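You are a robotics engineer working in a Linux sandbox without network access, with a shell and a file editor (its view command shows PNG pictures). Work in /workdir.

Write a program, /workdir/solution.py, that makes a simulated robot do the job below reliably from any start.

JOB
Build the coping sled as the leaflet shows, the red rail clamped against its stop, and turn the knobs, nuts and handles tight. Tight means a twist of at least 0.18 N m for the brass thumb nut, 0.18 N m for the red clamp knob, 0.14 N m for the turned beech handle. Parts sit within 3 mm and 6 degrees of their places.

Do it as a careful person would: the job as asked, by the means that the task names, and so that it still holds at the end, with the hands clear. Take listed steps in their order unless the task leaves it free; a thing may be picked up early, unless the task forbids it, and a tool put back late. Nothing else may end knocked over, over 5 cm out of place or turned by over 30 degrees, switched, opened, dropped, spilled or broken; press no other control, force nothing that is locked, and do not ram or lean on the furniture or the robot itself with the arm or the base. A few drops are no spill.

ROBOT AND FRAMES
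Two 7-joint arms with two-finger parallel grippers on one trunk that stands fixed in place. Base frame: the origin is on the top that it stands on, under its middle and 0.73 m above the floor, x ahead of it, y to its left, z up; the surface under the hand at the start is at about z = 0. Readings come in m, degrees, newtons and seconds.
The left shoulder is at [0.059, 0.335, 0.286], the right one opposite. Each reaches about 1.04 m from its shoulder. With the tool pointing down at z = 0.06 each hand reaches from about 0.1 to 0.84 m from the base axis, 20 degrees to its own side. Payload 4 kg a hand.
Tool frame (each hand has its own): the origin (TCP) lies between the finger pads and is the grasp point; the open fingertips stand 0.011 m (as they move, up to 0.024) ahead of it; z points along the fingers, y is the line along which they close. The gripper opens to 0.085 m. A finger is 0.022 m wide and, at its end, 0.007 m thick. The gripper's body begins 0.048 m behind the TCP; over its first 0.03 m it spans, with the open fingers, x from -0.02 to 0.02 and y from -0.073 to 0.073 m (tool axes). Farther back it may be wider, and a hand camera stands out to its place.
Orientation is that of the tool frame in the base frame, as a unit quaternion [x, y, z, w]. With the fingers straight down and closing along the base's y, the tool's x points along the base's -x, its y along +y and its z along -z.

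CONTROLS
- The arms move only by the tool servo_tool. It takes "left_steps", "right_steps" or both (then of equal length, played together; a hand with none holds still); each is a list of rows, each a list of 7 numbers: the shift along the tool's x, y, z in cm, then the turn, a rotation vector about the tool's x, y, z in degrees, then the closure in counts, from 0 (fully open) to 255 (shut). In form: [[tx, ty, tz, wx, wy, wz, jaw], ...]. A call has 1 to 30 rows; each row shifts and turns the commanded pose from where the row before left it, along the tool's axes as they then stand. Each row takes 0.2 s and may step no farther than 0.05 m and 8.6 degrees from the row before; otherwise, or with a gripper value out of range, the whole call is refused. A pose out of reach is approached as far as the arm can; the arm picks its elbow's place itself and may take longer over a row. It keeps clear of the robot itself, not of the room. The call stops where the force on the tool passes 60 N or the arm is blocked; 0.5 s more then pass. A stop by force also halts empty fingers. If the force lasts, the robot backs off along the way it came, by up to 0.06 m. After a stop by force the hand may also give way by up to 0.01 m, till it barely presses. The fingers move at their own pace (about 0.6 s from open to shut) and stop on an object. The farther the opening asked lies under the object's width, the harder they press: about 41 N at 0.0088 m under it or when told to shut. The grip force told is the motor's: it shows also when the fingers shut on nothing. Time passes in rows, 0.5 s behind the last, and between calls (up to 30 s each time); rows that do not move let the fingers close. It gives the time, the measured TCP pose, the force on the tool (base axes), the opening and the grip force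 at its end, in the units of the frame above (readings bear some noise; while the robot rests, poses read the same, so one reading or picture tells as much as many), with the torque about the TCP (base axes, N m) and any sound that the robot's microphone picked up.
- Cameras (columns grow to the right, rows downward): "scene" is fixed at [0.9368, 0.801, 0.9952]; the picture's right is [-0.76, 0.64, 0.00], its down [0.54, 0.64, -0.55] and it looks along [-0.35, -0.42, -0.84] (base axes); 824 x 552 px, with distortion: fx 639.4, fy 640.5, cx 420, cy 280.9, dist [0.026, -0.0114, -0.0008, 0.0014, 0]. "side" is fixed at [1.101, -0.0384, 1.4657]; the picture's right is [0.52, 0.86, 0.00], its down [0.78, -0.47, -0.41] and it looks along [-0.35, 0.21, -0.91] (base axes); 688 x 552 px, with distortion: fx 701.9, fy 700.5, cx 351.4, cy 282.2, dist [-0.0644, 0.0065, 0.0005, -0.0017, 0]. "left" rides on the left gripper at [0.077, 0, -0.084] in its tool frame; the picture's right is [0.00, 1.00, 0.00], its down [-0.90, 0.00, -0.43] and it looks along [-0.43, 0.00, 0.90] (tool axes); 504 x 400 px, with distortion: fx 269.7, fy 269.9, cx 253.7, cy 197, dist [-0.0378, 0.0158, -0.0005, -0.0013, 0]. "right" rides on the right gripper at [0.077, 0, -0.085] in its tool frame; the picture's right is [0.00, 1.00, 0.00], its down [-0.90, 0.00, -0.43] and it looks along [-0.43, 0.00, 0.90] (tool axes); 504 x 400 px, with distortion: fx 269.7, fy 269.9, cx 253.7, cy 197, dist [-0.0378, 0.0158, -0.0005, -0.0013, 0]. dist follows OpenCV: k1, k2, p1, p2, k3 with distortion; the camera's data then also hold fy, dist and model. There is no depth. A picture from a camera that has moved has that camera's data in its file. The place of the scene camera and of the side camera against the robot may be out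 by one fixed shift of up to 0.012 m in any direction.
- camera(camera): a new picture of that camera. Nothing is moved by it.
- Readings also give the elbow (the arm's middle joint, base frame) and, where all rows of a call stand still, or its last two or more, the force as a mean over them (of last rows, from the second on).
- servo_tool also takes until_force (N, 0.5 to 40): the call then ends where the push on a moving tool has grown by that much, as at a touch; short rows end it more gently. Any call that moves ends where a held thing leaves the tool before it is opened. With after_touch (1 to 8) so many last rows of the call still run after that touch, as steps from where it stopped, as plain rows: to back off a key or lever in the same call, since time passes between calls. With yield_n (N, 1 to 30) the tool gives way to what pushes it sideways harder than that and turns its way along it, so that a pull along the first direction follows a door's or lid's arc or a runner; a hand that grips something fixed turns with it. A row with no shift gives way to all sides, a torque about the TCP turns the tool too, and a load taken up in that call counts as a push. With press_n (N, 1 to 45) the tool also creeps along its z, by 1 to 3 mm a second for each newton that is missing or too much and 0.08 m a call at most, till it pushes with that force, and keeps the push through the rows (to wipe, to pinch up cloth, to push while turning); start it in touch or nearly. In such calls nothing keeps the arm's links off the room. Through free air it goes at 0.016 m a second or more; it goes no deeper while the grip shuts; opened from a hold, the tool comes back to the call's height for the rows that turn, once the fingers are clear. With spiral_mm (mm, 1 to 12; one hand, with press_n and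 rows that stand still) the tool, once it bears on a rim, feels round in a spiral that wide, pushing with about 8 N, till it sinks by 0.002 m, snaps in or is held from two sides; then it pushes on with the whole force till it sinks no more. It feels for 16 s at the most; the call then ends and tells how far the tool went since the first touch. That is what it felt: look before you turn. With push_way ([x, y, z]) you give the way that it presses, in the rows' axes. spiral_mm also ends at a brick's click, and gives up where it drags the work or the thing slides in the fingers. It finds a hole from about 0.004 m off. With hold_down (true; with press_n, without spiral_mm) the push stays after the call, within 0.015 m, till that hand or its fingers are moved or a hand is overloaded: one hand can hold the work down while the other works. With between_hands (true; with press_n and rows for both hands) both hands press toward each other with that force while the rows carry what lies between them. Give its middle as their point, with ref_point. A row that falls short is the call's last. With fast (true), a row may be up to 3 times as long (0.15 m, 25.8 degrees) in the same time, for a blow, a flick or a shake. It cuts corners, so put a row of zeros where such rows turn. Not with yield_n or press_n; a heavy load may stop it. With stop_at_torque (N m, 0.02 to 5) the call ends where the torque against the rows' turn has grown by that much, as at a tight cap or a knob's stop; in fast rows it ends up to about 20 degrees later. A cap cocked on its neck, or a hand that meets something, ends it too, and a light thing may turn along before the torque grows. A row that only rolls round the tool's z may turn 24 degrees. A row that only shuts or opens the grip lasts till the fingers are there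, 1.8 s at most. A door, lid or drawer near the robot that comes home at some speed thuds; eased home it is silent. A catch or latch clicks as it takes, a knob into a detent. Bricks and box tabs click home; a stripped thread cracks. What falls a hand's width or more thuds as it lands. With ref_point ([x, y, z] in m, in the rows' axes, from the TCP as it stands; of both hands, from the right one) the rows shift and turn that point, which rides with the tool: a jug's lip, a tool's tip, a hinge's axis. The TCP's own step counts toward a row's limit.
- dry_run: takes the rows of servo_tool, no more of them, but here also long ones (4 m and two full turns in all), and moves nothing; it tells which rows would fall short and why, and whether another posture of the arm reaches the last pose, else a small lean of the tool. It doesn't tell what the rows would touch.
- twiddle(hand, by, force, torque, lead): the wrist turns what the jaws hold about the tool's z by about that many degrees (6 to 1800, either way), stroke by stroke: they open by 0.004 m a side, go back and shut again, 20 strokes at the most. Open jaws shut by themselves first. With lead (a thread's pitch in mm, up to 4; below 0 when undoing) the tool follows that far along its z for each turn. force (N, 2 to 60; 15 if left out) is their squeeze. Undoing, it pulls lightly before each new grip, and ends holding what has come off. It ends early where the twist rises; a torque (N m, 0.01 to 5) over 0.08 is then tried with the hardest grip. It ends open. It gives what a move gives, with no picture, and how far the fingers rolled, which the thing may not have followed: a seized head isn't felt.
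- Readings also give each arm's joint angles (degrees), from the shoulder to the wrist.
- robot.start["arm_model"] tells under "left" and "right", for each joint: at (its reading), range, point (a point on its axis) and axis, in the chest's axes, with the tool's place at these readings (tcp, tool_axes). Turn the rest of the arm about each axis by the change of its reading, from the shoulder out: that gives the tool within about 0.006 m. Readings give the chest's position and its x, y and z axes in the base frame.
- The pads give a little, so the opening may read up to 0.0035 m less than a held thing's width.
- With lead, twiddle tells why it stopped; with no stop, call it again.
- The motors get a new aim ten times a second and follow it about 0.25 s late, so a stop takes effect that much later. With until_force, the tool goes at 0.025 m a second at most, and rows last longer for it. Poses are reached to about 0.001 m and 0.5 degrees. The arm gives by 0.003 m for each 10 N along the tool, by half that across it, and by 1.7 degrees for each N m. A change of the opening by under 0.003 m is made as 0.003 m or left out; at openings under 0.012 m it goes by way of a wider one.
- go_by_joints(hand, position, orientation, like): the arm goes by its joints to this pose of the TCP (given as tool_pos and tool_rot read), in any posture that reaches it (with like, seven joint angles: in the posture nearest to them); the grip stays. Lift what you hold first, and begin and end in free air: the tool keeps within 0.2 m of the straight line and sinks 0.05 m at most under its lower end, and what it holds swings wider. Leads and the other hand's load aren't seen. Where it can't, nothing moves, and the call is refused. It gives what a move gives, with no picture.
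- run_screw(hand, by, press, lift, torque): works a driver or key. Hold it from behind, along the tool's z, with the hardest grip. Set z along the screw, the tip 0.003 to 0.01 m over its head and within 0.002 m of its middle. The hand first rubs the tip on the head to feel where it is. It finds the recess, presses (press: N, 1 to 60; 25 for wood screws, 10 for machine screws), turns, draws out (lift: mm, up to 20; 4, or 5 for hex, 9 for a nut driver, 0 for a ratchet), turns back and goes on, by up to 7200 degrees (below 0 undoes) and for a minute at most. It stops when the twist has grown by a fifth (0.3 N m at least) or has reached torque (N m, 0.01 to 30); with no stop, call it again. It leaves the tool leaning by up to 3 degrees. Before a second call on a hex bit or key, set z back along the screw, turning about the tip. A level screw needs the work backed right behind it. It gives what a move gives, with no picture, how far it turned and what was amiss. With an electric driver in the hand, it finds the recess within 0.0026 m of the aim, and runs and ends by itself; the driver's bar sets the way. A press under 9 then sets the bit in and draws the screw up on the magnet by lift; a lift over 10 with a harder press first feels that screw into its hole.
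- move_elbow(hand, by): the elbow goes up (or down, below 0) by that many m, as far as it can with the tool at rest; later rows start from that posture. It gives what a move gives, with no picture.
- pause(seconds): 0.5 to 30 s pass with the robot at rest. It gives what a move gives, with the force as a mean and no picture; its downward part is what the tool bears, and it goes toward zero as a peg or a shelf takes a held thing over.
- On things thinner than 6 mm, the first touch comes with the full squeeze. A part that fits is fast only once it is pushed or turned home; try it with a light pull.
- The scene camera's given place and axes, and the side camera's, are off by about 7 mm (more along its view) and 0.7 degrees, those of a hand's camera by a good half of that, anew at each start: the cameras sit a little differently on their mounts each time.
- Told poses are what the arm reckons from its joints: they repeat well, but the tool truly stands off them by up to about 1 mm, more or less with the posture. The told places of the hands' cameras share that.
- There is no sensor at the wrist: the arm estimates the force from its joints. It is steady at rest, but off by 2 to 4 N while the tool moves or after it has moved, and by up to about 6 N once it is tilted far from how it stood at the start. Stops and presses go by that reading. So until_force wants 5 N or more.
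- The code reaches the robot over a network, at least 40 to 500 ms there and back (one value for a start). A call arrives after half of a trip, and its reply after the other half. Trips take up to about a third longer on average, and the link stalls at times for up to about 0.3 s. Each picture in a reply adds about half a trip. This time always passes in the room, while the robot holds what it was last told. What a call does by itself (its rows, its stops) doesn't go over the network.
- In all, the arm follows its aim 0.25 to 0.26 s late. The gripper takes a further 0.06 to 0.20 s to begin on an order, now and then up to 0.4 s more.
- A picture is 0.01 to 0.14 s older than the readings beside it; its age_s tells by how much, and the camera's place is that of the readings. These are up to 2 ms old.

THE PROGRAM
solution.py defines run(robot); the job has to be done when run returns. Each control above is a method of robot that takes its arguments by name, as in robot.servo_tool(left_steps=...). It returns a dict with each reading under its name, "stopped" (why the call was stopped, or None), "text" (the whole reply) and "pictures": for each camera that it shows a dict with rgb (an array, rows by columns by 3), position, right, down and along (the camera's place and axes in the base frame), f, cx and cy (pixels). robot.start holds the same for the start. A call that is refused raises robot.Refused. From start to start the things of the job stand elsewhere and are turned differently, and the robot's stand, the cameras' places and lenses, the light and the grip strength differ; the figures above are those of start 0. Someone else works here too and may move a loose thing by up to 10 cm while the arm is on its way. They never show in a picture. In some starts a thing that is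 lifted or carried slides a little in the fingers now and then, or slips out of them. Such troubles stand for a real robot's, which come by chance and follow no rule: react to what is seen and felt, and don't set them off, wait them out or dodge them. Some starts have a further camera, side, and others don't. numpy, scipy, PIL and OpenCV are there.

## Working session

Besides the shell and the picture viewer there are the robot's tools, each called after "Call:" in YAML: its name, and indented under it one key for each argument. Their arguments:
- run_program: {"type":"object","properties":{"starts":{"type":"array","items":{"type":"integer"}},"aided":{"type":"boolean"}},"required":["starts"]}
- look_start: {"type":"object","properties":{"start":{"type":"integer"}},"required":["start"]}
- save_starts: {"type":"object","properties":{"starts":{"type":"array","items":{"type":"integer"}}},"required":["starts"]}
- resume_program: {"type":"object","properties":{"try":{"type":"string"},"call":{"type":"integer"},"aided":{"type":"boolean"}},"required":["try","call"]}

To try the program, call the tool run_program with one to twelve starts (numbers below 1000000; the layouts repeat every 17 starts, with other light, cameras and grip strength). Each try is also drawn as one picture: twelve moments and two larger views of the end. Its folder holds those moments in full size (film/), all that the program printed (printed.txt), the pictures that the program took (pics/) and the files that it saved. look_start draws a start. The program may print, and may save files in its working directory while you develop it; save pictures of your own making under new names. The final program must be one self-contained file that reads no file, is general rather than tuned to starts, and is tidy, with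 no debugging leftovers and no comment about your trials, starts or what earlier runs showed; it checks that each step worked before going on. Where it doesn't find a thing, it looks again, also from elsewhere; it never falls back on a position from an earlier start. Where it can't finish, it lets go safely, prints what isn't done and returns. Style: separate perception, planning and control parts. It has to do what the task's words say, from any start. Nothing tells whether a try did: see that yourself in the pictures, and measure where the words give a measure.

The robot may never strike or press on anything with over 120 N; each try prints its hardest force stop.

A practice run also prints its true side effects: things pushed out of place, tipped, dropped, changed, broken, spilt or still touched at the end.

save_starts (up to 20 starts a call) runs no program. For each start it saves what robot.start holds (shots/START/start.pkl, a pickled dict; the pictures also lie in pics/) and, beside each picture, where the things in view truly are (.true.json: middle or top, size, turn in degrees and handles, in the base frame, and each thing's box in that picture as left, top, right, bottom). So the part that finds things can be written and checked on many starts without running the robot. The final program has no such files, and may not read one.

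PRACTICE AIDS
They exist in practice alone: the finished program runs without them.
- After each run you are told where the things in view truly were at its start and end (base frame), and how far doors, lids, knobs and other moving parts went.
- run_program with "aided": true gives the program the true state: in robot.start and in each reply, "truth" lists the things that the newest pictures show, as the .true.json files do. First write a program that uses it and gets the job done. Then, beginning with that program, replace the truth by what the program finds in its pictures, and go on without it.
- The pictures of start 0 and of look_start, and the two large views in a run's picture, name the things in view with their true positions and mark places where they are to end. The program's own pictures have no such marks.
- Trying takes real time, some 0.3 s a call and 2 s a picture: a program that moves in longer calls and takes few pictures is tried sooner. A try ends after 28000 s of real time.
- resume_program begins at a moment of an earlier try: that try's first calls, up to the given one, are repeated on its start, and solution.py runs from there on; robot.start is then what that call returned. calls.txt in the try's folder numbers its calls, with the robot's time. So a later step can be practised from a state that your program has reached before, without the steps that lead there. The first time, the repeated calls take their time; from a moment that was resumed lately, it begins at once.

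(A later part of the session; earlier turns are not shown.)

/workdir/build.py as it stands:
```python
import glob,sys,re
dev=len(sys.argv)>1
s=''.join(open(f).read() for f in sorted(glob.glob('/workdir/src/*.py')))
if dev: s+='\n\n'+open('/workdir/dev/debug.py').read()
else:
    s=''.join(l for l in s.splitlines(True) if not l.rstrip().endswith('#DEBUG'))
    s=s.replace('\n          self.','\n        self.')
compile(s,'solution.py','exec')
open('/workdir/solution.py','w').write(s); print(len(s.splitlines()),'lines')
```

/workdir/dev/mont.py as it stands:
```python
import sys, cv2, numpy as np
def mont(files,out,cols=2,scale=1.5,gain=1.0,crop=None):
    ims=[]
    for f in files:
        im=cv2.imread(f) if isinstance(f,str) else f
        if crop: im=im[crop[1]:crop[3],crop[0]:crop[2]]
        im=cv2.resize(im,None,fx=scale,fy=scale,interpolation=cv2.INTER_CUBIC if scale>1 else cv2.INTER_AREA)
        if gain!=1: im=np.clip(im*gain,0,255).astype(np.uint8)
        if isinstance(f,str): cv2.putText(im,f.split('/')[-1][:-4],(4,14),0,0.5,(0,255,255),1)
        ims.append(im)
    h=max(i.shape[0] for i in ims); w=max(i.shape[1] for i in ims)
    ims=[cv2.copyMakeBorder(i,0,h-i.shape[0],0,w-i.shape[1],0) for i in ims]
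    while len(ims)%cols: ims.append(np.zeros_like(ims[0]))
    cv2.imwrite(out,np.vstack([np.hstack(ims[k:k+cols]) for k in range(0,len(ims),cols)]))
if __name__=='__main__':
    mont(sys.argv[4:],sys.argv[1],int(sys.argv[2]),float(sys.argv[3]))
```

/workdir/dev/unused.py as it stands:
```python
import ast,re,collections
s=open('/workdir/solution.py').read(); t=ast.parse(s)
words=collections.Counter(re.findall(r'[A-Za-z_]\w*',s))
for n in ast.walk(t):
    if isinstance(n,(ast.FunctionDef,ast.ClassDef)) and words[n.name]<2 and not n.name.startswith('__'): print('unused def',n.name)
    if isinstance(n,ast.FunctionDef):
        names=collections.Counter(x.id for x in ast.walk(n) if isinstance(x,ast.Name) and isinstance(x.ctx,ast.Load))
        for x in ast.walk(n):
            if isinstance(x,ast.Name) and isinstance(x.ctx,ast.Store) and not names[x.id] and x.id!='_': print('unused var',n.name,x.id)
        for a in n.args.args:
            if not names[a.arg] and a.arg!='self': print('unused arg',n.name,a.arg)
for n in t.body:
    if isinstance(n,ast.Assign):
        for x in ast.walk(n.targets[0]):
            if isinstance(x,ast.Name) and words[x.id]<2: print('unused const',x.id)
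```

View /tmp/last.png

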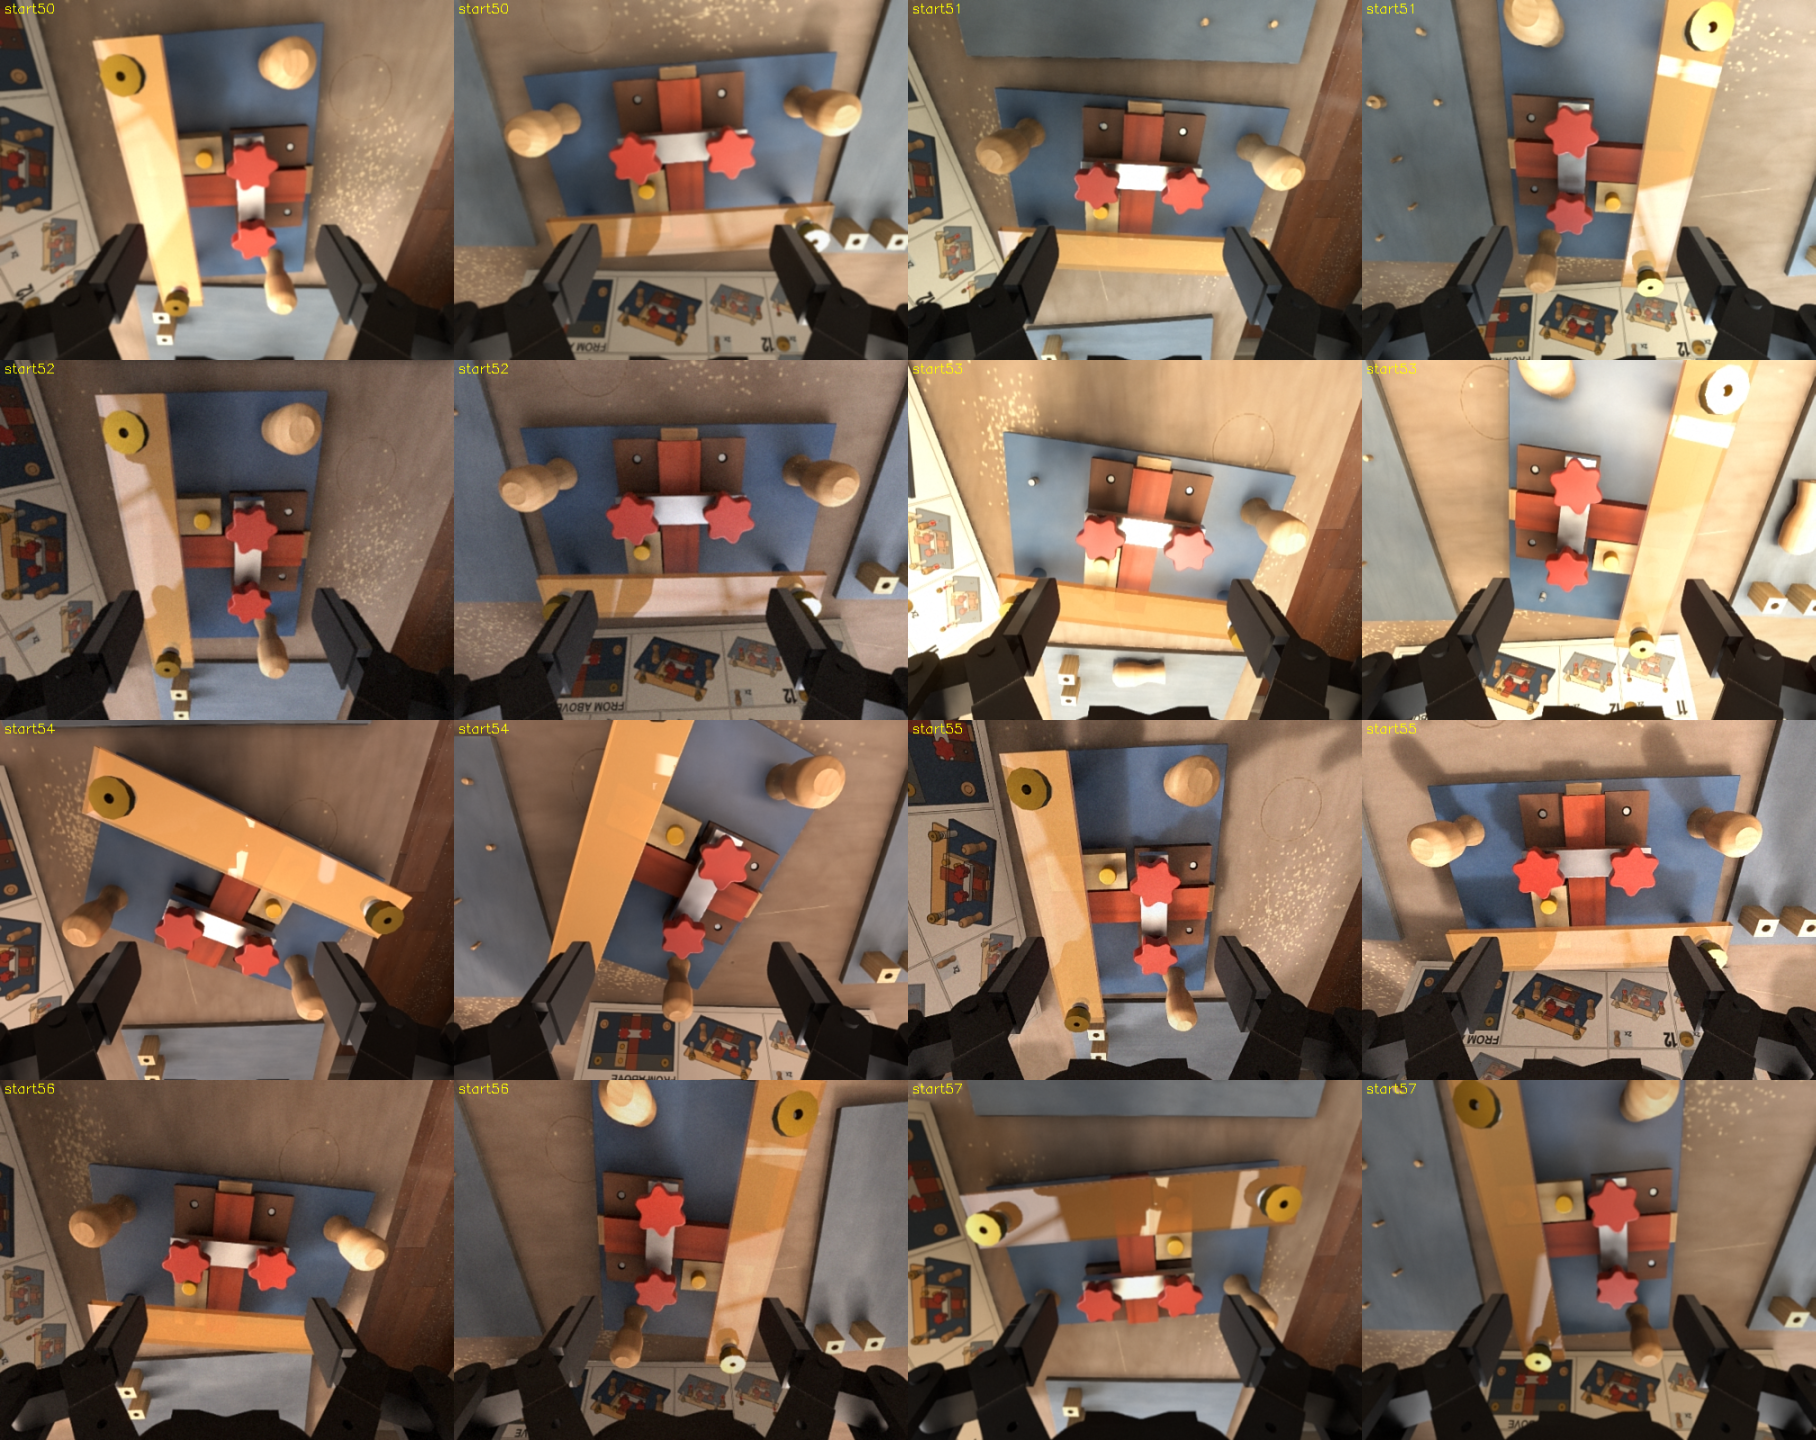

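```bash
cd /workdir; export OMP_NUM_THREADS=1 OPENBLAS_NUM_THREADS=1; python3 build.py; awk 'length>120' solution.py; python3 dev/unused.py; cp solution.py data/solution_clean_v3.py; wc -l solution.py; diff data/solution_clean_v2.py solution.py; grep -n "open(\|pickle\|json\|truth" solution.py
```

```text
2342 lines
2342 solution.py
635a636
> PALE_COLOURS = ("pine", "beech", "yellow")  # these lose their hue where the light overloads the camera
762a764,768
>     @functools.cached_property
>     def glare(self):
>         """The pixels that stand out from their surroundings and are too bright to show a hue."""
>         return (self.smooth[..., :2].min(-1) > 232) & (self.tints[..., 2] > 0.1)
> 
768a775,776
>             if name in PALE_COLOURS:
>                 share = np.maximum(share, 0.5 * self.glare)
2014a2023
>         self.doubts = 0  # how often in a row the look before a grip has contradicted the scene
2087c2096,2099
<         if not self.watch(arm, part):
---
>         self.doubts = 0 if self.watch(arm, part) else self.doubts % 3 + 1
>         if self.doubts == 3:  # looks from several sides have twice found the part since, so this one look misleads
>             part.pose = planned
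>         elif self.doubts:
1324:    def reopen(self, part, gap):
1960:    def open(self, opening):
2110:            arm.open(move.width + 2 * move.take_gap)
2121:        arm.open(move.width + 2 * move.leave_gap)
2208:            self.scene.reopen(rail, gap)
2328:                arm.open(arm.width + 0.008)
```

```bash
cd /workdir; sed -n 2070,2130p solution.py; python3 -c "import solution; print('ok')"
```

```text
        looks = {arm: looks_at(spot, arm.hand, self.scene.relief()) for arm in holding or self.arms.values()}
        worth = {arm: sum(1 - 3 * np.linalg.norm((look.t - spot)[:2]) for look in looks[arm]) for arm in looks}
        arm = max(looks, key=lambda arm: worth[arm] - 0.4 * arm.parked)
        views = self.views_from(arm, looks[arm])
        area = [np.clip(spot[k] + np.array([-0.2, 0.2]), *BENCH_AREA[k]) for k in (0, 1)]
        self.scene.review(views, area, arm.load)

    def look_everywhere(self, attempt):
        views = self.survey(attempt)
        self.scene.review(views, BENCH_AREA)

    def watch(self, arm, part=None, prior=resting):
        """One look from where the hand is, at the base, at a part and at what the hand holds."""
        view = arm.look()
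        if arm.load:
            view.held = arm.load = fit_in_hand(arm.load, view)
        as_thought = self.scene.follow([view], 0.04, part, prior)
        arm.stand_by(view)
        return as_thought

    def take(self, move):
        """Takes hold of a part; tells whether it lay as the move was planned for."""
        arm, part = self.arms[move.hand], move.part
        planned, start = part.pose, part.pose.inverse() @ move.start
        arm.opening = min(move.width + 2 * move.take_gap, FULL_OPENING)
        self.hover(arm, move.start @ move.grip)
        self.doubts = 0 if self.watch(arm, part) else self.doubts % 3 + 1
        if self.doubts == 3:  # looks from several sides have twice found the part since, so this one look misleads
            part.pose = planned
        elif self.doubts:
            raise Mishap(f"the {part.name} or the base isn't where it was", planned.t)
        self.scene.settle([part])
        if not same_pose(part.kind, part.pose, planned, 0.002, 4):
            return False
        target = part.pose @ start @ move.grip
        arm.glide(raised(target, arm.pose.t[2]))
        if arm.feel(target, 8) > 0.003:
            raise Mishap(f"something is in the way of the {part.name}", part.pose.t)
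        arm.settle(target)
        if not arm.shut_on(move.width):
            arm.open(move.width + 2 * move.take_gap)
            raise Mishap(f"the {part.name} isn't gripped", part.pose.t)
        held = arm.pose.inverse() @ part.pose @ start
        arm.load = part.at(Pose(move.grip.R.T, held.t * (1, 0, 1) + move.grip.inverse().t * NORTH))
        self.scene.things.remove(part)
        return True

    def let_go(self, move):
        """Opens the hand and lifts it away; gives the part, where it was left."""
        arm = self.arms[move.hand]
        part = arm.load.at(arm.pose @ arm.load.pose)
        arm.open(move.width + 2 * move.leave_gap)
        self.scene.things.append(part)
        self.fly(arm, arm.pose)
        return part

    def rest(self, move):
        """Sets the held part down on free ground."""
        arm = self.arms[move.hand]
        self.hover(arm, move.end @ move.grip)
        self.watch(arm)
ok
```

Call:
run_program:
  starts: [53,58,59,60,61,62,63,64,65,66,67]
  aided: false

```text
start 53: the program ran to its end; ended at 1559 s after 837 calls; force stops 0; side effects: none; picture: runs/027_start53/film.png
truly, at the start (base frame, m): sled base middle [0.547, 0.17, 0.037], turned 172.0 degrees; amber visor middle [0.547, -0.238, 0.023], turned 177.0 degrees; red trial rail middle [0.487, -0.158, 0.02], turned 87.0 degrees; pine backer block middle [0.693, -0.137, 0.02], turned 116.0 degrees; clamp bar middle [0.443, 0.365, 0.015], turned 5.0 degrees; walnut fence block middle [0.689, -0.043, 0.015], turned -4.0 degrees; yellow locking peg middle [0.486, -0.084, 0.031], turned -34.0 degrees; black collar middle [0.6, 0.375, 0.014], turned -48.0 degrees; visor pillar middle [0.558, 0.411, 0.029], turned -172.0 degrees; nylon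 washer middle [0.663, 0.455, 0.02], turned 92.0 degrees; walnut fence block middle [0.409, -0.046, 0.015], turned 172.0 degrees; yellow locking peg middle [0.601, -0.119, 0.031], turned 91.0 degrees; black collar middle [0.715, 0.451, 0.005], turned 3.0 degrees; visor pillar middle [0.554, 0.521, 0.029], turned -107.0 degrees; nylon washer middle [0.603, 0.453, 0.02], turned 92.0 degrees; brass thumb nut middle [0.661, 0.515, 0.017], turned 92.0 degrees
truly, at the end (base frame, m): sled base middle [0.549, 0.172, 0.037], turned 172.0 degrees; amber visor middle [0.541, 0.107, 0.057], turned 172.0 degrees; red trial rail middle [0.549, 0.166, 0.024], turned -8.0 degrees; pine backer block middle [0.505, 0.135, 0.024], turned 172.0 degrees; clamp bar middle [0.553, 0.191, 0.041], turned -8.0 degrees; walnut fence block middle [0.517, 0.218, 0.019], turned -8.0 degrees; yellow locking peg middle [0.509, 0.156, 0.027], turned -27.0 degrees; black collar middle [0.591, 0.187, 0.03], turned -109.0 degrees; visor pillar middle [0.654, 0.09, 0.033], turned 158.0 degrees; nylon washer middle [0.654, 0.091, 0.063], turned 59.0 degrees; walnut fence block middle [0.593, 0.208, 0.019], turned 172.0 degrees; yellow locking peg middle [0.503, 0.114, 0.027], turned 126.0 degrees; black collar middle [0.514, 0.197, 0.03], turned 13.0 degrees; visor pillar middle [0.427, 0.123, 0.033], turned -156.0 degrees; nylon washer middle [0.427, 0.123, 0.063], turned 63.0 degrees; brass thumb nut middle [0.654, 0.091, 0.074], turned 10.0 degrees
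Looking again: the knob isn't gripped.
Looking again: the handle slipped out.
The sled is built.

start 58: the program ran to its end; ended at 1660 s after 798 calls; force stops 0; side effects: none; picture: runs/027_start58/film.png
truly, at the start (base frame, m): sled base middle [0.545, 0.179, 0.037], turned 89.0 degrees; amber visor middle [0.556, -0.227, 0.023], turned -180.0 degrees; red trial rail middle [0.49, -0.15, 0.02], turned 90.0 degrees; pine backer block middle [0.698, -0.141, 0.02], turned 86.0 degrees; clamp bar middle [0.465, 0.387, 0.015], turned 180.0 degrees; walnut fence block middle [0.631, -0.06, 0.015], turned 24.0 degrees; yellow locking peg middle [0.406, -0.095, 0.031], turned -127.0 degrees; black collar middle [0.554, 0.427, 0.014], turned -142.0 degrees; visor pillar middle [0.399, 0.619, 0.02], turned 129.0 degrees; nylon washer middle [0.67, 0.45, 0.02], turned 90.0 degrees; walnut fence block middle [0.522, -0.028, 0.015], turned -54.0 degrees; yellow locking peg middle [0.624, -0.127, 0.031], turned 60.0 degrees; black collar middle [0.602, 0.559, 0.014], turned -65.0 degrees; visor pillar middle [0.431, 0.553, 0.029], turned 171.0 degrees; nylon washer middle [0.61, 0.45, 0.02], turned 90.0 degrees; brass thumb nut middle [0.695, 0.536, 0.017], turned -124.0 degrees
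truly, at the end (base frame, m): sled base middle [0.547, 0.179, 0.037], turned 90.0 degrees; amber visor middle [0.482, 0.179, 0.057], turned -90.0 degrees; red trial rail middle [0.541, 0.179, 0.024], turned 90.0 degrees; pine backer block middle [0.504, 0.217, 0.024], turned 90.0 degrees; clamp bar middle [0.567, 0.179, 0.041], turned 91.0 degrees; walnut fence block middle [0.588, 0.218, 0.019], turned 90.0 degrees; yellow locking peg middle [0.525, 0.217, 0.027], turned -101.0 degrees; black collar middle [0.567, 0.217, 0.03], turned 54.0 degrees; visor pillar middle [0.481, 0.294, 0.033], turned 136.0 degrees; nylon washer middle [0.481, 0.294, 0.063], turned 82.0 degrees; walnut fence block middle [0.588, 0.14, 0.019], turned -89.0 degrees; yellow locking peg middle [0.483, 0.217, 0.027], turned 106.0 degrees; black collar middle [0.567, 0.14, 0.03], turned -134.0 degrees; visor pillar middle [0.482, 0.064, 0.033], turned 106.0 degrees; nylon washer middle [0.482, 0.063, 0.063], turned 41.0 degrees; brass thumb nut middle [0.48, 0.294, 0.074], turned 179.0 degrees
Looking again: the handle or the base isn't where it was.
The sled is built.

start 59: the program ran to its end; ended at 1691 s after 792 calls; force stops 0; side effects: none; picture: runs/027_start59/film.png
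truly, at the start (base frame, m): sled base middle [0.489, 0.186, 0.037], turned 90.0 degrees; amber visor middle [0.58, -0.26, 0.023], turned -173.0 degrees; red trial rail middle [0.506, -0.191, 0.02], turned 97.0 degrees; pine backer block middle [0.646, -0.17, 0.02], turned 52.0 degrees; clamp bar middle [0.465, 0.387, 0.015], turned 180.0 degrees; walnut fence block middle [0.664, -0.083, 0.015], turned 97.0 degrees; yellow locking peg middle [0.707, -0.017, 0.022], turned -140.0 degrees; black collar middle [0.67, 0.39, 0.014], turned 90.0 degrees; visor pillar middle [0.474, 0.489, 0.029], turned 141.0 degrees; nylon washer middle [0.67, 0.45, 0.02], turned 90.0 degrees; walnut fence block middle [0.527, -0.071, 0.015], turned 177.0 degrees; yellow locking peg middle [0.659, -0.022, 0.022], turned -69.0 degrees; black collar middle [0.611, 0.354, 0.01], turned 144.0 degrees; visor pillar middle [0.533, 0.517, 0.029], turned 128.0 degrees; nylon washer middle [0.61, 0.45, 0.02], turned 90.0 degrees; brass thumb nut middle [0.715, 0.452, 0.009], turned -62.0 degrees
truly, at the end (base frame, m): sled base middle [0.492, 0.187, 0.037], turned 93.0 degrees; amber visor middle [0.426, 0.183, 0.057], turned -87.0 degrees; red trial rail middle [0.486, 0.187, 0.024], turned 93.0 degrees; pine backer block middle [0.446, 0.223, 0.024], turned 93.0 degrees; clamp bar middle [0.511, 0.188, 0.041], turned 93.0 degrees; walnut fence block middle [0.53, 0.229, 0.019], turned -87.0 degrees; yellow locking peg middle [0.467, 0.224, 0.027], turned -99.0 degrees; black collar middle [0.514, 0.15, 0.03], turned -19.0 degrees; visor pillar middle [0.433, 0.069, 0.033], turned 80.0 degrees; nylon washer middle [0.419, 0.298, 0.063], turned 69.0 degrees; walnut fence block middle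 [0.535, 0.151, 0.019], turned -87.0 degrees; yellow locking peg middle [0.426, 0.222, 0.027], turned -32.0 degrees; black collar middle [0.509, 0.227, 0.03], turned -68.0 degrees; visor pillar middle [0.419, 0.298, 0.033], turned 90.0 degrees; nylon washer middle [0.433, 0.069, 0.063], turned 25.0 degrees; brass thumb nut middle [0.419, 0.298, 0.074], turned -85.0 degrees
Looking again: the knob isn't gripped.
Looking again: the nut slipped out.
The sled is built.

start 60: the program ran to its end; ended at 2035 s after 950 calls; force stops 0; side effects: none; picture: runs/027_start60/film.png
truly, at the start (base frame, m): sled base middle [0.521, 0.17, 0.037], turned -80.0 degrees; amber visor middle [0.554, -0.236, 0.023], turned -176.0 degrees; red trial rail middle [0.483, -0.164, 0.02], turned 94.0 degrees; pine backer block middle [0.648, -0.152, 0.02], turned 94.0 degrees; clamp bar middle [0.476, 0.413, 0.015], turned 44.0 degrees; walnut fence block middle [0.705, -0.038, 0.012], turned 11.0 degrees; yellow locking peg middle [0.554, -0.116, 0.031], turned 109.0 degrees; black collar middle [0.381, 0.437, 0.009], turned -91.0 degrees; visor pillar middle [0.491, 0.613, 0.029], turned 1.0 degrees; nylon washer middle [0.668, 0.456, 0.02], turned 89.0 degrees; walnut fence block middle [0.611, -0.061, 0.015], turned 41.0 degrees; yellow locking peg middle [0.428, -0.077, 0.031], turned 179.0 degrees; black collar middle [0.561, 0.362, 0.01], turned -166.0 degrees; visor pillar middle [0.492, 0.567, 0.029], turned -53.0 degrees; nylon washer middle [0.608, 0.457, 0.02], turned 89.0 degrees; brass thumb nut middle [0.719, 0.51, 0.014], turned 88.0 degrees
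truly, at the end (base frame, m): sled base middle [0.521, 0.169, 0.037], turned -82.0 degrees; amber visor middle [0.586, 0.177, 0.057], turned 98.0 degrees; red trial rail middle [0.527, 0.17, 0.024], turned 98.0 degrees; pine backer block middle [0.569, 0.137, 0.024], turned 98.0 degrees; clamp bar middle [0.501, 0.166, 0.041], turned -82.0 degrees; walnut fence block middle [0.486, 0.125, 0.019], turned 98.0 degrees; yellow locking peg middle [0.548, 0.134, 0.027], turned 88.0 degrees; black collar middle [0.507, 0.129, 0.03], turned 1.0 degrees; visor pillar middle [0.572, 0.292, 0.033], turned -42.0 degrees; nylon washer middle [0.571, 0.292, 0.063], turned 64.0 degrees; walnut fence block middle [0.475, 0.202, 0.019], turned 98.0 degrees; yellow locking peg middle [0.59, 0.14, 0.027], turned -127.0 degrees; black collar middle [0.496, 0.204, 0.03], turned 44.0 degrees; visor pillar middle [0.603, 0.064, 0.033], turned -109.0 degrees; nylon washer middle [0.602, 0.064, 0.063], turned 47.0 degrees; brass thumb nut middle [0.602, 0.064, 0.074], turned 97.0 degrees
Looking again: the nut isn't gripped.
The sled is built.

start 61: the program ran to its end; ended at 1874 s after 1050 calls; force stops 0; side effects: none; picture: runs/027_start61/film.png
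truly, at the start (base frame, m): sled base middle [0.566, 0.166, 0.037], turned -93.0 degrees; amber visor middle [0.556, -0.238, 0.023], turned 180.0 degrees; red trial rail middle [0.491, -0.16, 0.02], turned 90.0 degrees; pine backer block middle [0.661, -0.139, 0.02], turned 110.0 degrees; clamp bar middle [0.559, 0.378, 0.015], turned 36.0 degrees; walnut fence block middle [0.662, -0.074, 0.015], turned 90.0 degrees; yellow locking peg middle [0.361, -0.106, 0.007], turned 104.0 degrees; black collar middle [0.631, 0.538, 0.014], turned 10.0 degrees; visor pillar middle [0.387, 0.497, 0.02], turned -63.0 degrees; nylon washer middle [0.692, 0.457, 0.02], turned 91.0 degrees; walnut fence block middle [0.513, -0.064, 0.015], turned 31.0 degrees; yellow locking peg middle [0.457, 0.07, 0.007], turned -8.0 degrees; black collar middle [0.654, 0.369, 0.014], turned 40.0 degrees; visor pillar middle [0.431, 0.427, 0.029], turned -154.0 degrees; nylon washer middle [0.632, 0.456, 0.02], turned 91.0 degrees; brass thumb nut middle [0.595, 0.454, 0.017], turned -1.0 degrees
truly, at the end (base frame, m): sled base middle [0.568, 0.166, 0.037], turned -94.0 degrees; amber visor middle [0.633, 0.161, 0.057], turned -94.0 degrees; red trial rail middle [0.574, 0.166, 0.024], turned 86.0 degrees; pine backer block middle [0.608, 0.125, 0.024], turned 86.0 degrees; clamp bar middle [0.548, 0.167, 0.041], turned -94.0 degrees; walnut fence block middle [0.525, 0.131, 0.019], turned 86.0 degrees; yellow locking peg middle [0.587, 0.127, 0.027], turned -103.0 degrees; black collar middle [0.545, 0.129, 0.03], turned -11.0 degrees; visor pillar middle [0.641, 0.276, 0.033], turned -98.0 degrees; nylon washer middle [0.641, 0.276, 0.063], turned 73.0 degrees; walnut fence block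 middle [0.53, 0.208, 0.019], turned 86.0 degrees; yellow locking peg middle [0.629, 0.124, 0.027], turned 70.0 degrees; black collar middle [0.55, 0.206, 0.03], turned -57.0 degrees; visor pillar middle [0.626, 0.048, 0.033], turned 151.0 degrees; nylon washer middle [0.626, 0.047, 0.063], turned 47.0 degrees; brass thumb nut middle [0.626, 0.047, 0.074], turned -83.0 degrees
Not sure: a nut has had all its turns, but doesn't feel tight.
Looking again: the handle or the base isn't where it was.
The sled is built.

start 62: the program ran to its end; ended at 1419 s after 759 calls; force stops 0; side effects: none; picture: runs/027_start62/film.png
truly, at the start (base frame, m): sled base middle [0.584, 0.182, 0.037], turned 107.0 degrees; amber visor middle [0.575, -0.249, 0.023], turned -169.0 degrees; red trial rail middle [0.497, -0.186, 0.02], turned 101.0 degrees; pine backer block middle [0.659, -0.154, 0.02], turned 101.0 degrees; clamp bar middle [0.414, 0.442, 0.015], turned -109.0 degrees; walnut fence block middle [0.697, -0.052, 0.015], turned 74.0 degrees; yellow locking peg middle [0.477, -0.115, 0.031], turned 92.0 degrees; black collar middle [0.507, 0.415, 0.014], turned -23.0 degrees; visor pillar middle [0.734, 0.536, 0.008], turned 91.0 degrees; nylon washer middle [0.673, 0.484, 0.02], turned 90.0 degrees; walnut fence block middle [0.557, -0.09, 0.015], turned -94.0 degrees; yellow locking peg middle [0.471, -0.062, 0.031], turned 84.0 degrees; black collar middle [0.586, 0.427, 0.014], turned -103.0 degrees; visor pillar middle [0.602, 0.532, 0.029], turned -21.0 degrees; nylon washer middle [0.613, 0.483, 0.02], turned 90.0 degrees; brass thumb nut middle [0.673, 0.544, 0.017], turned 90.0 degrees
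truly, at the end (base frame, m): sled base middle [0.588, 0.182, 0.037], turned 107.0 degrees; amber visor middle [0.525, 0.162, 0.057], turned 107.0 degrees; red trial rail middle [0.582, 0.18, 0.024], turned 107.0 degrees; pine backer block middle [0.535, 0.206, 0.024], turned 107.0 degrees; clamp bar middle [0.607, 0.187, 0.041], turned 108.0 degrees; walnut fence block middle [0.616, 0.231, 0.019], turned 107.0 degrees; yellow locking peg middle [0.515, 0.199, 0.027], turned 105.0 degrees; black collar middle [0.595, 0.224, 0.03], turned -132.0 degrees; visor pillar middle [0.49, 0.271, 0.033], turned -6.0 degrees; nylon washer middle [0.49, 0.271, 0.063], turned 49.0 degrees; walnut fence block middle [0.639, 0.157, 0.019], turned -73.0 degrees; yellow locking peg middle [0.555, 0.212, 0.027], turned 122.0 degrees; black collar middle [0.619, 0.151, 0.03], turned -171.0 degrees; visor pillar middle [0.559, 0.052, 0.033], turned -70.0 degrees; nylon washer middle [0.559, 0.052, 0.063], turned 35.0 degrees; brass thumb nut middle [0.49, 0.272, 0.074], turned 83.0 degrees
Looking again: the rail slipped out.
Looking again: the nut slipped out.
Looking again: the handle or the base isn't where it was.
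The sled is built.

start 63: the program ran to its end; ended at 1554 s after 771 calls; force stops 0; side effects: none; picture: runs/027_start63/film.png
truly, at the start (base frame, m): sled base middle [0.557, 0.162, 0.037], turned 21.0 degrees; amber visor middle [0.571, -0.245, 0.023], turned -172.0 degrees; red trial rail middle [0.496, -0.178, 0.02], turned 98.0 degrees; pine backer block middle [0.617, -0.156, 0.02], turned -164.0 degrees; clamp bar middle [0.465, 0.387, 0.015], turned 180.0 degrees; walnut fence block middle [0.694, -0.078, 0.015], turned -87.0 degrees; yellow locking peg middle [0.386, -0.091, 0.022], turned -40.0 degrees; black collar middle [0.678, 0.351, 0.009], turned 11.0 degrees; visor pillar middle [0.567, 0.55, 0.029], turned -42.0 degrees; nylon washer middle [0.67, 0.45, 0.02], turned 90.0 degrees; walnut fence block middle [0.553, -0.069, 0.015], turned 174.0 degrees; yellow locking peg middle [0.487, -0.043, 0.031], turned -147.0 degrees; black collar middle [0.72, 0.583, 0.009], turned -91.0 degrees; visor pillar middle [0.546, 0.381, 0.029], turned 180.0 degrees; nylon washer middle [0.61, 0.45, 0.02], turned 90.0 degrees; brass thumb nut middle [0.67, 0.51, 0.017], turned 90.0 degrees
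truly, at the end (base frame, m): sled base middle [0.558, 0.173, 0.037], turned 8.0 degrees; amber visor middle [0.548, 0.238, 0.057], turned 8.0 degrees; red trial rail middle [0.558, 0.179, 0.024], turned 8.0 degrees; pine backer block middle [0.59, 0.221, 0.024], turned -171.0 degrees; clamp bar middle [0.562, 0.153, 0.041], turned -172.0 degrees; walnut fence block middle [0.602, 0.138, 0.019], turned -172.0 degrees; yellow locking peg middle [0.587, 0.241, 0.027], turned -1.0 degrees; black collar middle [0.523, 0.147, 0.03], turned -74.0 degrees; visor pillar middle [0.662, 0.254, 0.033], turned -73.0 degrees; nylon washer middle [0.435, 0.222, 0.063], turned 45.0 degrees; walnut fence block middle [0.526, 0.127, 0.019], turned -172.0 degrees; yellow locking peg middle [0.593, 0.2, 0.027], turned -123.0 degrees; black collar middle [0.599, 0.158, 0.03], turned 48.0 degrees; visor pillar middle [0.435, 0.221, 0.033], turned 138.0 degrees; nylon washer middle [0.663, 0.254, 0.063], turned 21.0 degrees; brass thumb nut middle [0.435, 0.222, 0.074], turned 20.0 degrees
The sled is built.

start 64: the program ran to its end; ended at 1758 s after 970 calls; force stops 0; side effects: none; picture: runs/027_start64/film.png
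truly, at the start (base frame, m): sled base middle [0.586, 0.183, 0.037], turned -100.0 degrees; amber visor middle [0.536, -0.228, 0.023], turned 179.0 degrees; red trial rail middle [0.473, -0.149, 0.02], turned 89.0 degrees; pine backer block middle [0.659, -0.167, 0.02], turned -101.0 degrees; clamp bar middle [0.465, 0.387, 0.015], turned 180.0 degrees; walnut fence block middle [0.685, -0.087, 0.015], turned -81.0 degrees; yellow locking peg middle [0.512, -0.026, 0.031], turned -83.0 degrees; black collar middle [0.447, 0.444, 0.014], turned -73.0 degrees; visor pillar middle [0.396, 0.488, 0.029], turned 36.0 degrees; nylon washer middle [0.67, 0.45, 0.02], turned 90.0 degrees; walnut fence block middle [0.585, -0.048, 0.015], turned 109.0 degrees; yellow locking peg middle [0.456, -0.009, 0.031], turned -177.0 degrees; black collar middle [0.606, 0.549, 0.014], turned -76.0 degrees; visor pillar middle [0.691, 0.408, 0.029], turned -127.0 degrees; nylon washer middle [0.61, 0.45, 0.02], turned 90.0 degrees; brass thumb nut middle [0.714, 0.455, 0.01], turned 133.0 degrees
truly, at the end (base frame, m): sled base middle [0.589, 0.184, 0.037], turned -100.0 degrees; amber visor middle [0.654, 0.173, 0.057], turned 80.0 degrees; red trial rail middle [0.595, 0.183, 0.024], turned 80.0 degrees; pine backer block middle [0.625, 0.138, 0.024], turned -100.0 degrees; clamp bar middle [0.57, 0.187, 0.041], turned 80.0 degrees; walnut fence block middle [0.543, 0.152, 0.019], turned -100.0 degrees; yellow locking peg middle [0.605, 0.142, 0.027], turned -73.0 degrees; black collar middle [0.576, 0.225, 0.03], turned -170.0 degrees; visor pillar middle [0.674, 0.286, 0.033], turned 15.0 degrees; nylon washer middle [0.674, 0.285, 0.063], turned 66.0 degrees; walnut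 fence block middle [0.556, 0.229, 0.019], turned 80.0 degrees; yellow locking peg middle [0.646, 0.135, 0.027], turned 157.0 degrees; black collar middle [0.564, 0.149, 0.03], turned -60.0 degrees; visor pillar middle [0.635, 0.059, 0.033], turned -165.0 degrees; nylon washer middle [0.635, 0.059, 0.063], turned 43.0 degrees; brass thumb nut middle [0.635, 0.059, 0.074], turned 144.0 degrees
Looking again: the nut slipped out.
Looking again: the handle slipped out.
The sled is built.

start 65: the program ran to its end; ended at 1608 s after 811 calls; force stops 0; side effects: none; picture: runs/027_start65/film.png
truly, at the start (base frame, m): sled base middle [0.544, 0.162, 0.037], turned 177.0 degrees; amber visor middle [0.553, -0.25, 0.023], turned -177.0 degrees; red trial rail middle [0.507, -0.184, 0.02], turned -90.0 degrees; pine backer block middle [0.679, -0.155, 0.02], turned 16.0 degrees; clamp bar middle [0.498, 0.362, 0.015], turned 15.0 degrees; walnut fence block middle [0.684, -0.058, 0.015], turned 28.0 degrees; yellow locking peg middle [0.496, -0.027, 0.022], turned -154.0 degrees; black collar middle [0.487, 0.484, 0.014], turned 156.0 degrees; visor pillar middle [0.643, 0.378, 0.029], turned -161.0 degrees; nylon washer middle [0.674, 0.439, 0.02], turned 92.0 degrees; walnut fence block middle [0.51, -0.093, 0.015], turned 126.0 degrees; yellow locking peg middle [0.581, 0.017, 0.022], turned -180.0 degrees; black collar middle [0.432, 0.419, 0.014], turned 100.0 degrees; visor pillar middle [0.708, 0.378, 0.029], turned 101.0 degrees; nylon washer middle [0.614, 0.437, 0.02], turned 92.0 degrees; brass thumb nut middle [0.648, 0.483, 0.017], turned -51.0 degrees
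truly, at the end (base frame, m): sled base middle [0.545, 0.162, 0.037], turned 177.0 degrees; amber visor middle [0.542, 0.097, 0.057], turned 177.0 degrees; red trial rail middle [0.545, 0.156, 0.024], turned 177.0 degrees; pine backer block middle [0.504, 0.121, 0.024], turned 177.0 degrees; clamp bar middle [0.547, 0.181, 0.041], turned -3.0 degrees; walnut fence block middle [0.509, 0.205, 0.019], turned -3.0 degrees; yellow locking peg middle [0.505, 0.142, 0.027], turned -126.0 degrees; black collar middle [0.508, 0.183, 0.03], turned 108.0 degrees; visor pillar middle [0.427, 0.103, 0.033], turned 168.0 degrees; nylon washer middle [0.427, 0.102, 0.063], turned 53.0 degrees; walnut fence block middle [0.586, 0.2, 0.019], turned -3.0 degrees; yellow locking peg middle [0.503, 0.1, 0.027], turned 6.0 degrees; black collar middle [0.585, 0.18, 0.03], turned 66.0 degrees; visor pillar middle [0.656, 0.09, 0.033], turned 76.0 degrees; nylon washer middle [0.656, 0.09, 0.063], turned 54.0 degrees; brass thumb nut middle [0.656, 0.09, 0.074], turned -124.0 degrees
Looking again: the fence slipped out.
The sled is built.

start 66: the program ran to its end; ended at 1977 s after 1016 calls; force stops 0; side effects: none; picture: runs/027_start66/film.png
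truly, at the start (base frame, m): sled base middle [0.568, 0.201, 0.037], turned 165.0 degrees; amber visor middle [0.553, -0.257, 0.023], turned -178.0 degrees; red trial rail middle [0.486, -0.182, 0.02], turned 92.0 degrees; pine backer block middle [0.65, -0.176, 0.02], turned 92.0 degrees; clamp bar middle [0.453, 0.399, 0.015], turned 178.0 degrees; walnut fence block middle [0.678, -0.08, 0.015], turned -20.0 degrees; yellow locking peg middle [0.389, 0.044, 0.007], turned 12.0 degrees; black collar middle [0.557, 0.377, 0.014], turned 8.0 degrees; visor pillar middle [0.492, 0.516, 0.029], turned -23.0 degrees; nylon washer middle [0.66, 0.453, 0.02], turned 88.0 degrees; walnut fence block middle [0.51, -0.1, 0.015], turned -116.0 degrees; yellow locking peg middle [0.58, -0.064, 0.031], turned 165.0 degrees; black collar middle [0.536, 0.524, 0.014], turned -5.0 degrees; visor pillar middle [0.36, 0.497, 0.008], turned -92.0 degrees; nylon washer middle [0.6, 0.455, 0.02], turned 88.0 degrees; brass thumb nut middle [0.663, 0.513, 0.017], turned 88.0 degrees
truly, at the end (base frame, m): sled base middle [0.573, 0.206, 0.037], turned 165.0 degrees; amber visor middle [0.556, 0.142, 0.057], turned -15.0 degrees; red trial rail middle [0.571, 0.2, 0.024], turned 165.0 degrees; pine backer block middle [0.524, 0.174, 0.024], turned 165.0 degrees; clamp bar middle [0.578, 0.225, 0.041], turned 164.0 degrees; walnut fence block middle [0.546, 0.255, 0.019], turned -15.0 degrees; yellow locking peg middle [0.519, 0.154, 0.027], turned -106.0 degrees; black collar middle [0.541, 0.235, 0.03], turned -48.0 degrees; visor pillar middle [0.667, 0.112, 0.033], turned -55.0 degrees; nylon washer middle [0.666, 0.112, 0.063], turned 40.0 degrees; walnut fence block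 middle [0.621, 0.235, 0.019], turned -16.0 degrees; yellow locking peg middle [0.53, 0.195, 0.027], turned -168.0 degrees; black collar middle [0.615, 0.215, 0.03], turned -43.0 degrees; visor pillar middle [0.445, 0.173, 0.033], turned 53.0 degrees; nylon washer middle [0.445, 0.173, 0.063], turned 47.0 degrees; brass thumb nut middle [0.666, 0.112, 0.074], turned 26.0 degrees
Looking again: the pillar slipped out.
Looking again: the visor slipped out.
The sled is built.

start 67: the program ran to its end; ended at 1533 s after 800 calls; force stops 0; side effects: none; picture: runs/027_start67/film.png
truly, at the start (base frame, m): sled base middle [0.529, 0.221, 0.037], turned 87.0 degrees; amber visor middle [0.537, -0.175, 0.023], turned 179.0 degrees; red trial rail middle [0.474, -0.097, 0.02], turned 89.0 degrees; pine backer block middle [0.671, -0.107, 0.02], turned 100.0 degrees; clamp bar middle [0.523, 0.422, 0.015], turned 158.0 degrees; walnut fence block middle [0.7, 0.039, 0.014], turned -31.0 degrees; yellow locking peg middle [0.4, -0.038, 0.031], turned 89.0 degrees; black collar middle [0.51, 0.518, 0.014], turned 107.0 degrees; visor pillar middle [0.404, 0.69, 0.008], turned 0.0 degrees; nylon washer middle [0.67, 0.5, 0.02], turned 90.0 degrees; walnut fence block middle [0.588, 0.002, 0.015], turned 43.0 degrees; yellow locking peg middle [0.495, 0.036, 0.031], turned -140.0 degrees; black collar middle [0.536, 0.58, 0.014], turned -55.0 degrees; visor pillar middle [0.424, 0.438, 0.029], turned -119.0 degrees; nylon washer middle [0.61, 0.5, 0.02], turned 90.0 degrees; brass thumb nut middle [0.674, 0.593, 0.017], turned -173.0 degrees
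truly, at the end (base frame, m): sled base middle [0.527, 0.222, 0.037], turned 88.0 degrees; amber visor middle [0.461, 0.224, 0.057], turned 88.0 degrees; red trial rail middle [0.521, 0.222, 0.024], turned 88.0 degrees; pine backer block middle [0.485, 0.261, 0.024], turned 88.0 degrees; clamp bar middle [0.547, 0.22, 0.041], turned 88.0 degrees; walnut fence block middle [0.569, 0.259, 0.019], turned -92.0 degrees; yellow locking peg middle [0.465, 0.262, 0.027], turned 94.0 degrees; black collar middle [0.545, 0.182, 0.03], turned 9.0 degrees; visor pillar middle [0.465, 0.339, 0.033], turned 50.0 degrees; nylon washer middle [0.465, 0.339, 0.063], turned 65.0 degrees; walnut fence block middle [0.567, 0.182, 0.019], turned 88.0 degrees; yellow locking peg middle [0.507, 0.261, 0.027], turned -104.0 degrees; black collar middle [0.548, 0.259, 0.03], turned 151.0 degrees; visor pillar middle [0.457, 0.109, 0.033], turned -162.0 degrees; nylon washer middle [0.457, 0.11, 0.063], turned 36.0 degrees; brass thumb nut middle [0.465, 0.339, 0.074], turned 99.0 degrees
The sled is built.
```

```bash
cd /workdir; cmp solution.py data/solution_clean_v3.py && echo same; ls runs | tail -14; cat dev/truth.py; cat dev/last.py; ls runs/027_start61 runs/027_start61/film
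```

```text
same
026_start55
026_start56
026_start57
027_start53
027_start58
027_start59
027_start60
027_start61
027_start62
027_start63
027_start64
027_start65
027_start66
027_start67
import sys,re,numpy as np
P={'walnut fence block':[(-38.5,-41,18.6,0),(38.5,-41,18.6,0)],'pine backer block':[(38.5,43,23.6,0)],'red trial rail':[(0,6,23.6,0)],
'yellow locking peg':[(38.5,22,26.5,None),(38.5,64,26.5,None)],'black collar':[(-38.5,-20,29.6,None),(38.5,-20,29.6,None)],'clamp bar':[(0,-20,40.6,0)],
'visor pillar':[(-115,66,32.6,None),(115,66,32.6,None)],'amber visor':[(0,66,56.6,0)],'nylon washer':[(-115,66,63.1,None),(115,66,63.1,None)],'brass thumb nut':[(-115,66,73.6,None),(115,66,73.6,None)]}
for line in sys.stdin:
    if 'middle' not in line: continue
    tag=line.split(':')[0]
    it=re.findall(r'([a-z ]+) middle \[([^\]]+)\], turned ([-\d.]+)',line.split(':',1)[1])
    it=[(n.strip(),np.array(eval(p))*1000,float(a)) for n,p,a in it]
    b=[x for x in it if x[0]=='sled base'][0]
    best=None
    for da in np.arange(-0.5,0.51,0.1):
        a=np.radians(b[2]+da); R=np.array([[np.cos(a),np.sin(a)],[-np.sin(a),np.cos(a)]]); out=[]
        for n,p,t in it:
            if n not in P: continue
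            l=np.r_[R@(p-b[1])[:2],p[2]]
            q=min(P[n],key=lambda q:np.linalg.norm(l-q[:3]))
            out.append((np.linalg.norm(l-q[:3]),n,abs((t-b[2]+90)%180-90) if q[3] is not None else 0))
        s=sum(o[0]**2 for o in out)
        if best is None or s<best[0]: best=(s,out)
    out=best[1]
    print(tag,len(out),'parts; worst %.1f mm (%s); worst turn %.0f'%(max(out)[0],max(out)[1],max(o[2] for o in out)),'; rail %.1f'%[o[0] for o in out if 'rail' in o[1]][0])
import sys, glob, cv2
sys.path.insert(0,'/workdir/dev')
from mont import mont
out=sys.argv[1]; files=[]
for r in sys.argv[2:]:
    f=sorted(glob.glob(f'/workdir/runs/{r}/pics/*_left.png'), key=lambda p:int(p.split('/')[-1].split('_')[0]))
    for p in f[-3:][:2]:
        im=cv2.imread(p); cv2.putText(im,r[-7:],(4,14),0,0.5,(0,255,255),1); files.append(im)
mont(files,out,4,0.9)
runs/027_start61:
calls.txt
film
film.png
pics
printed.txt
solution.py

runs/027_start61/film:
00_0s.png
01_84s.png
02_126s.png
03_203s.png
04_285s.png
05_454s.png
06_623s.png
07_906s.png
08_1064s.png
09_1311s.png
10_1540s.png
11_1874s.png
```

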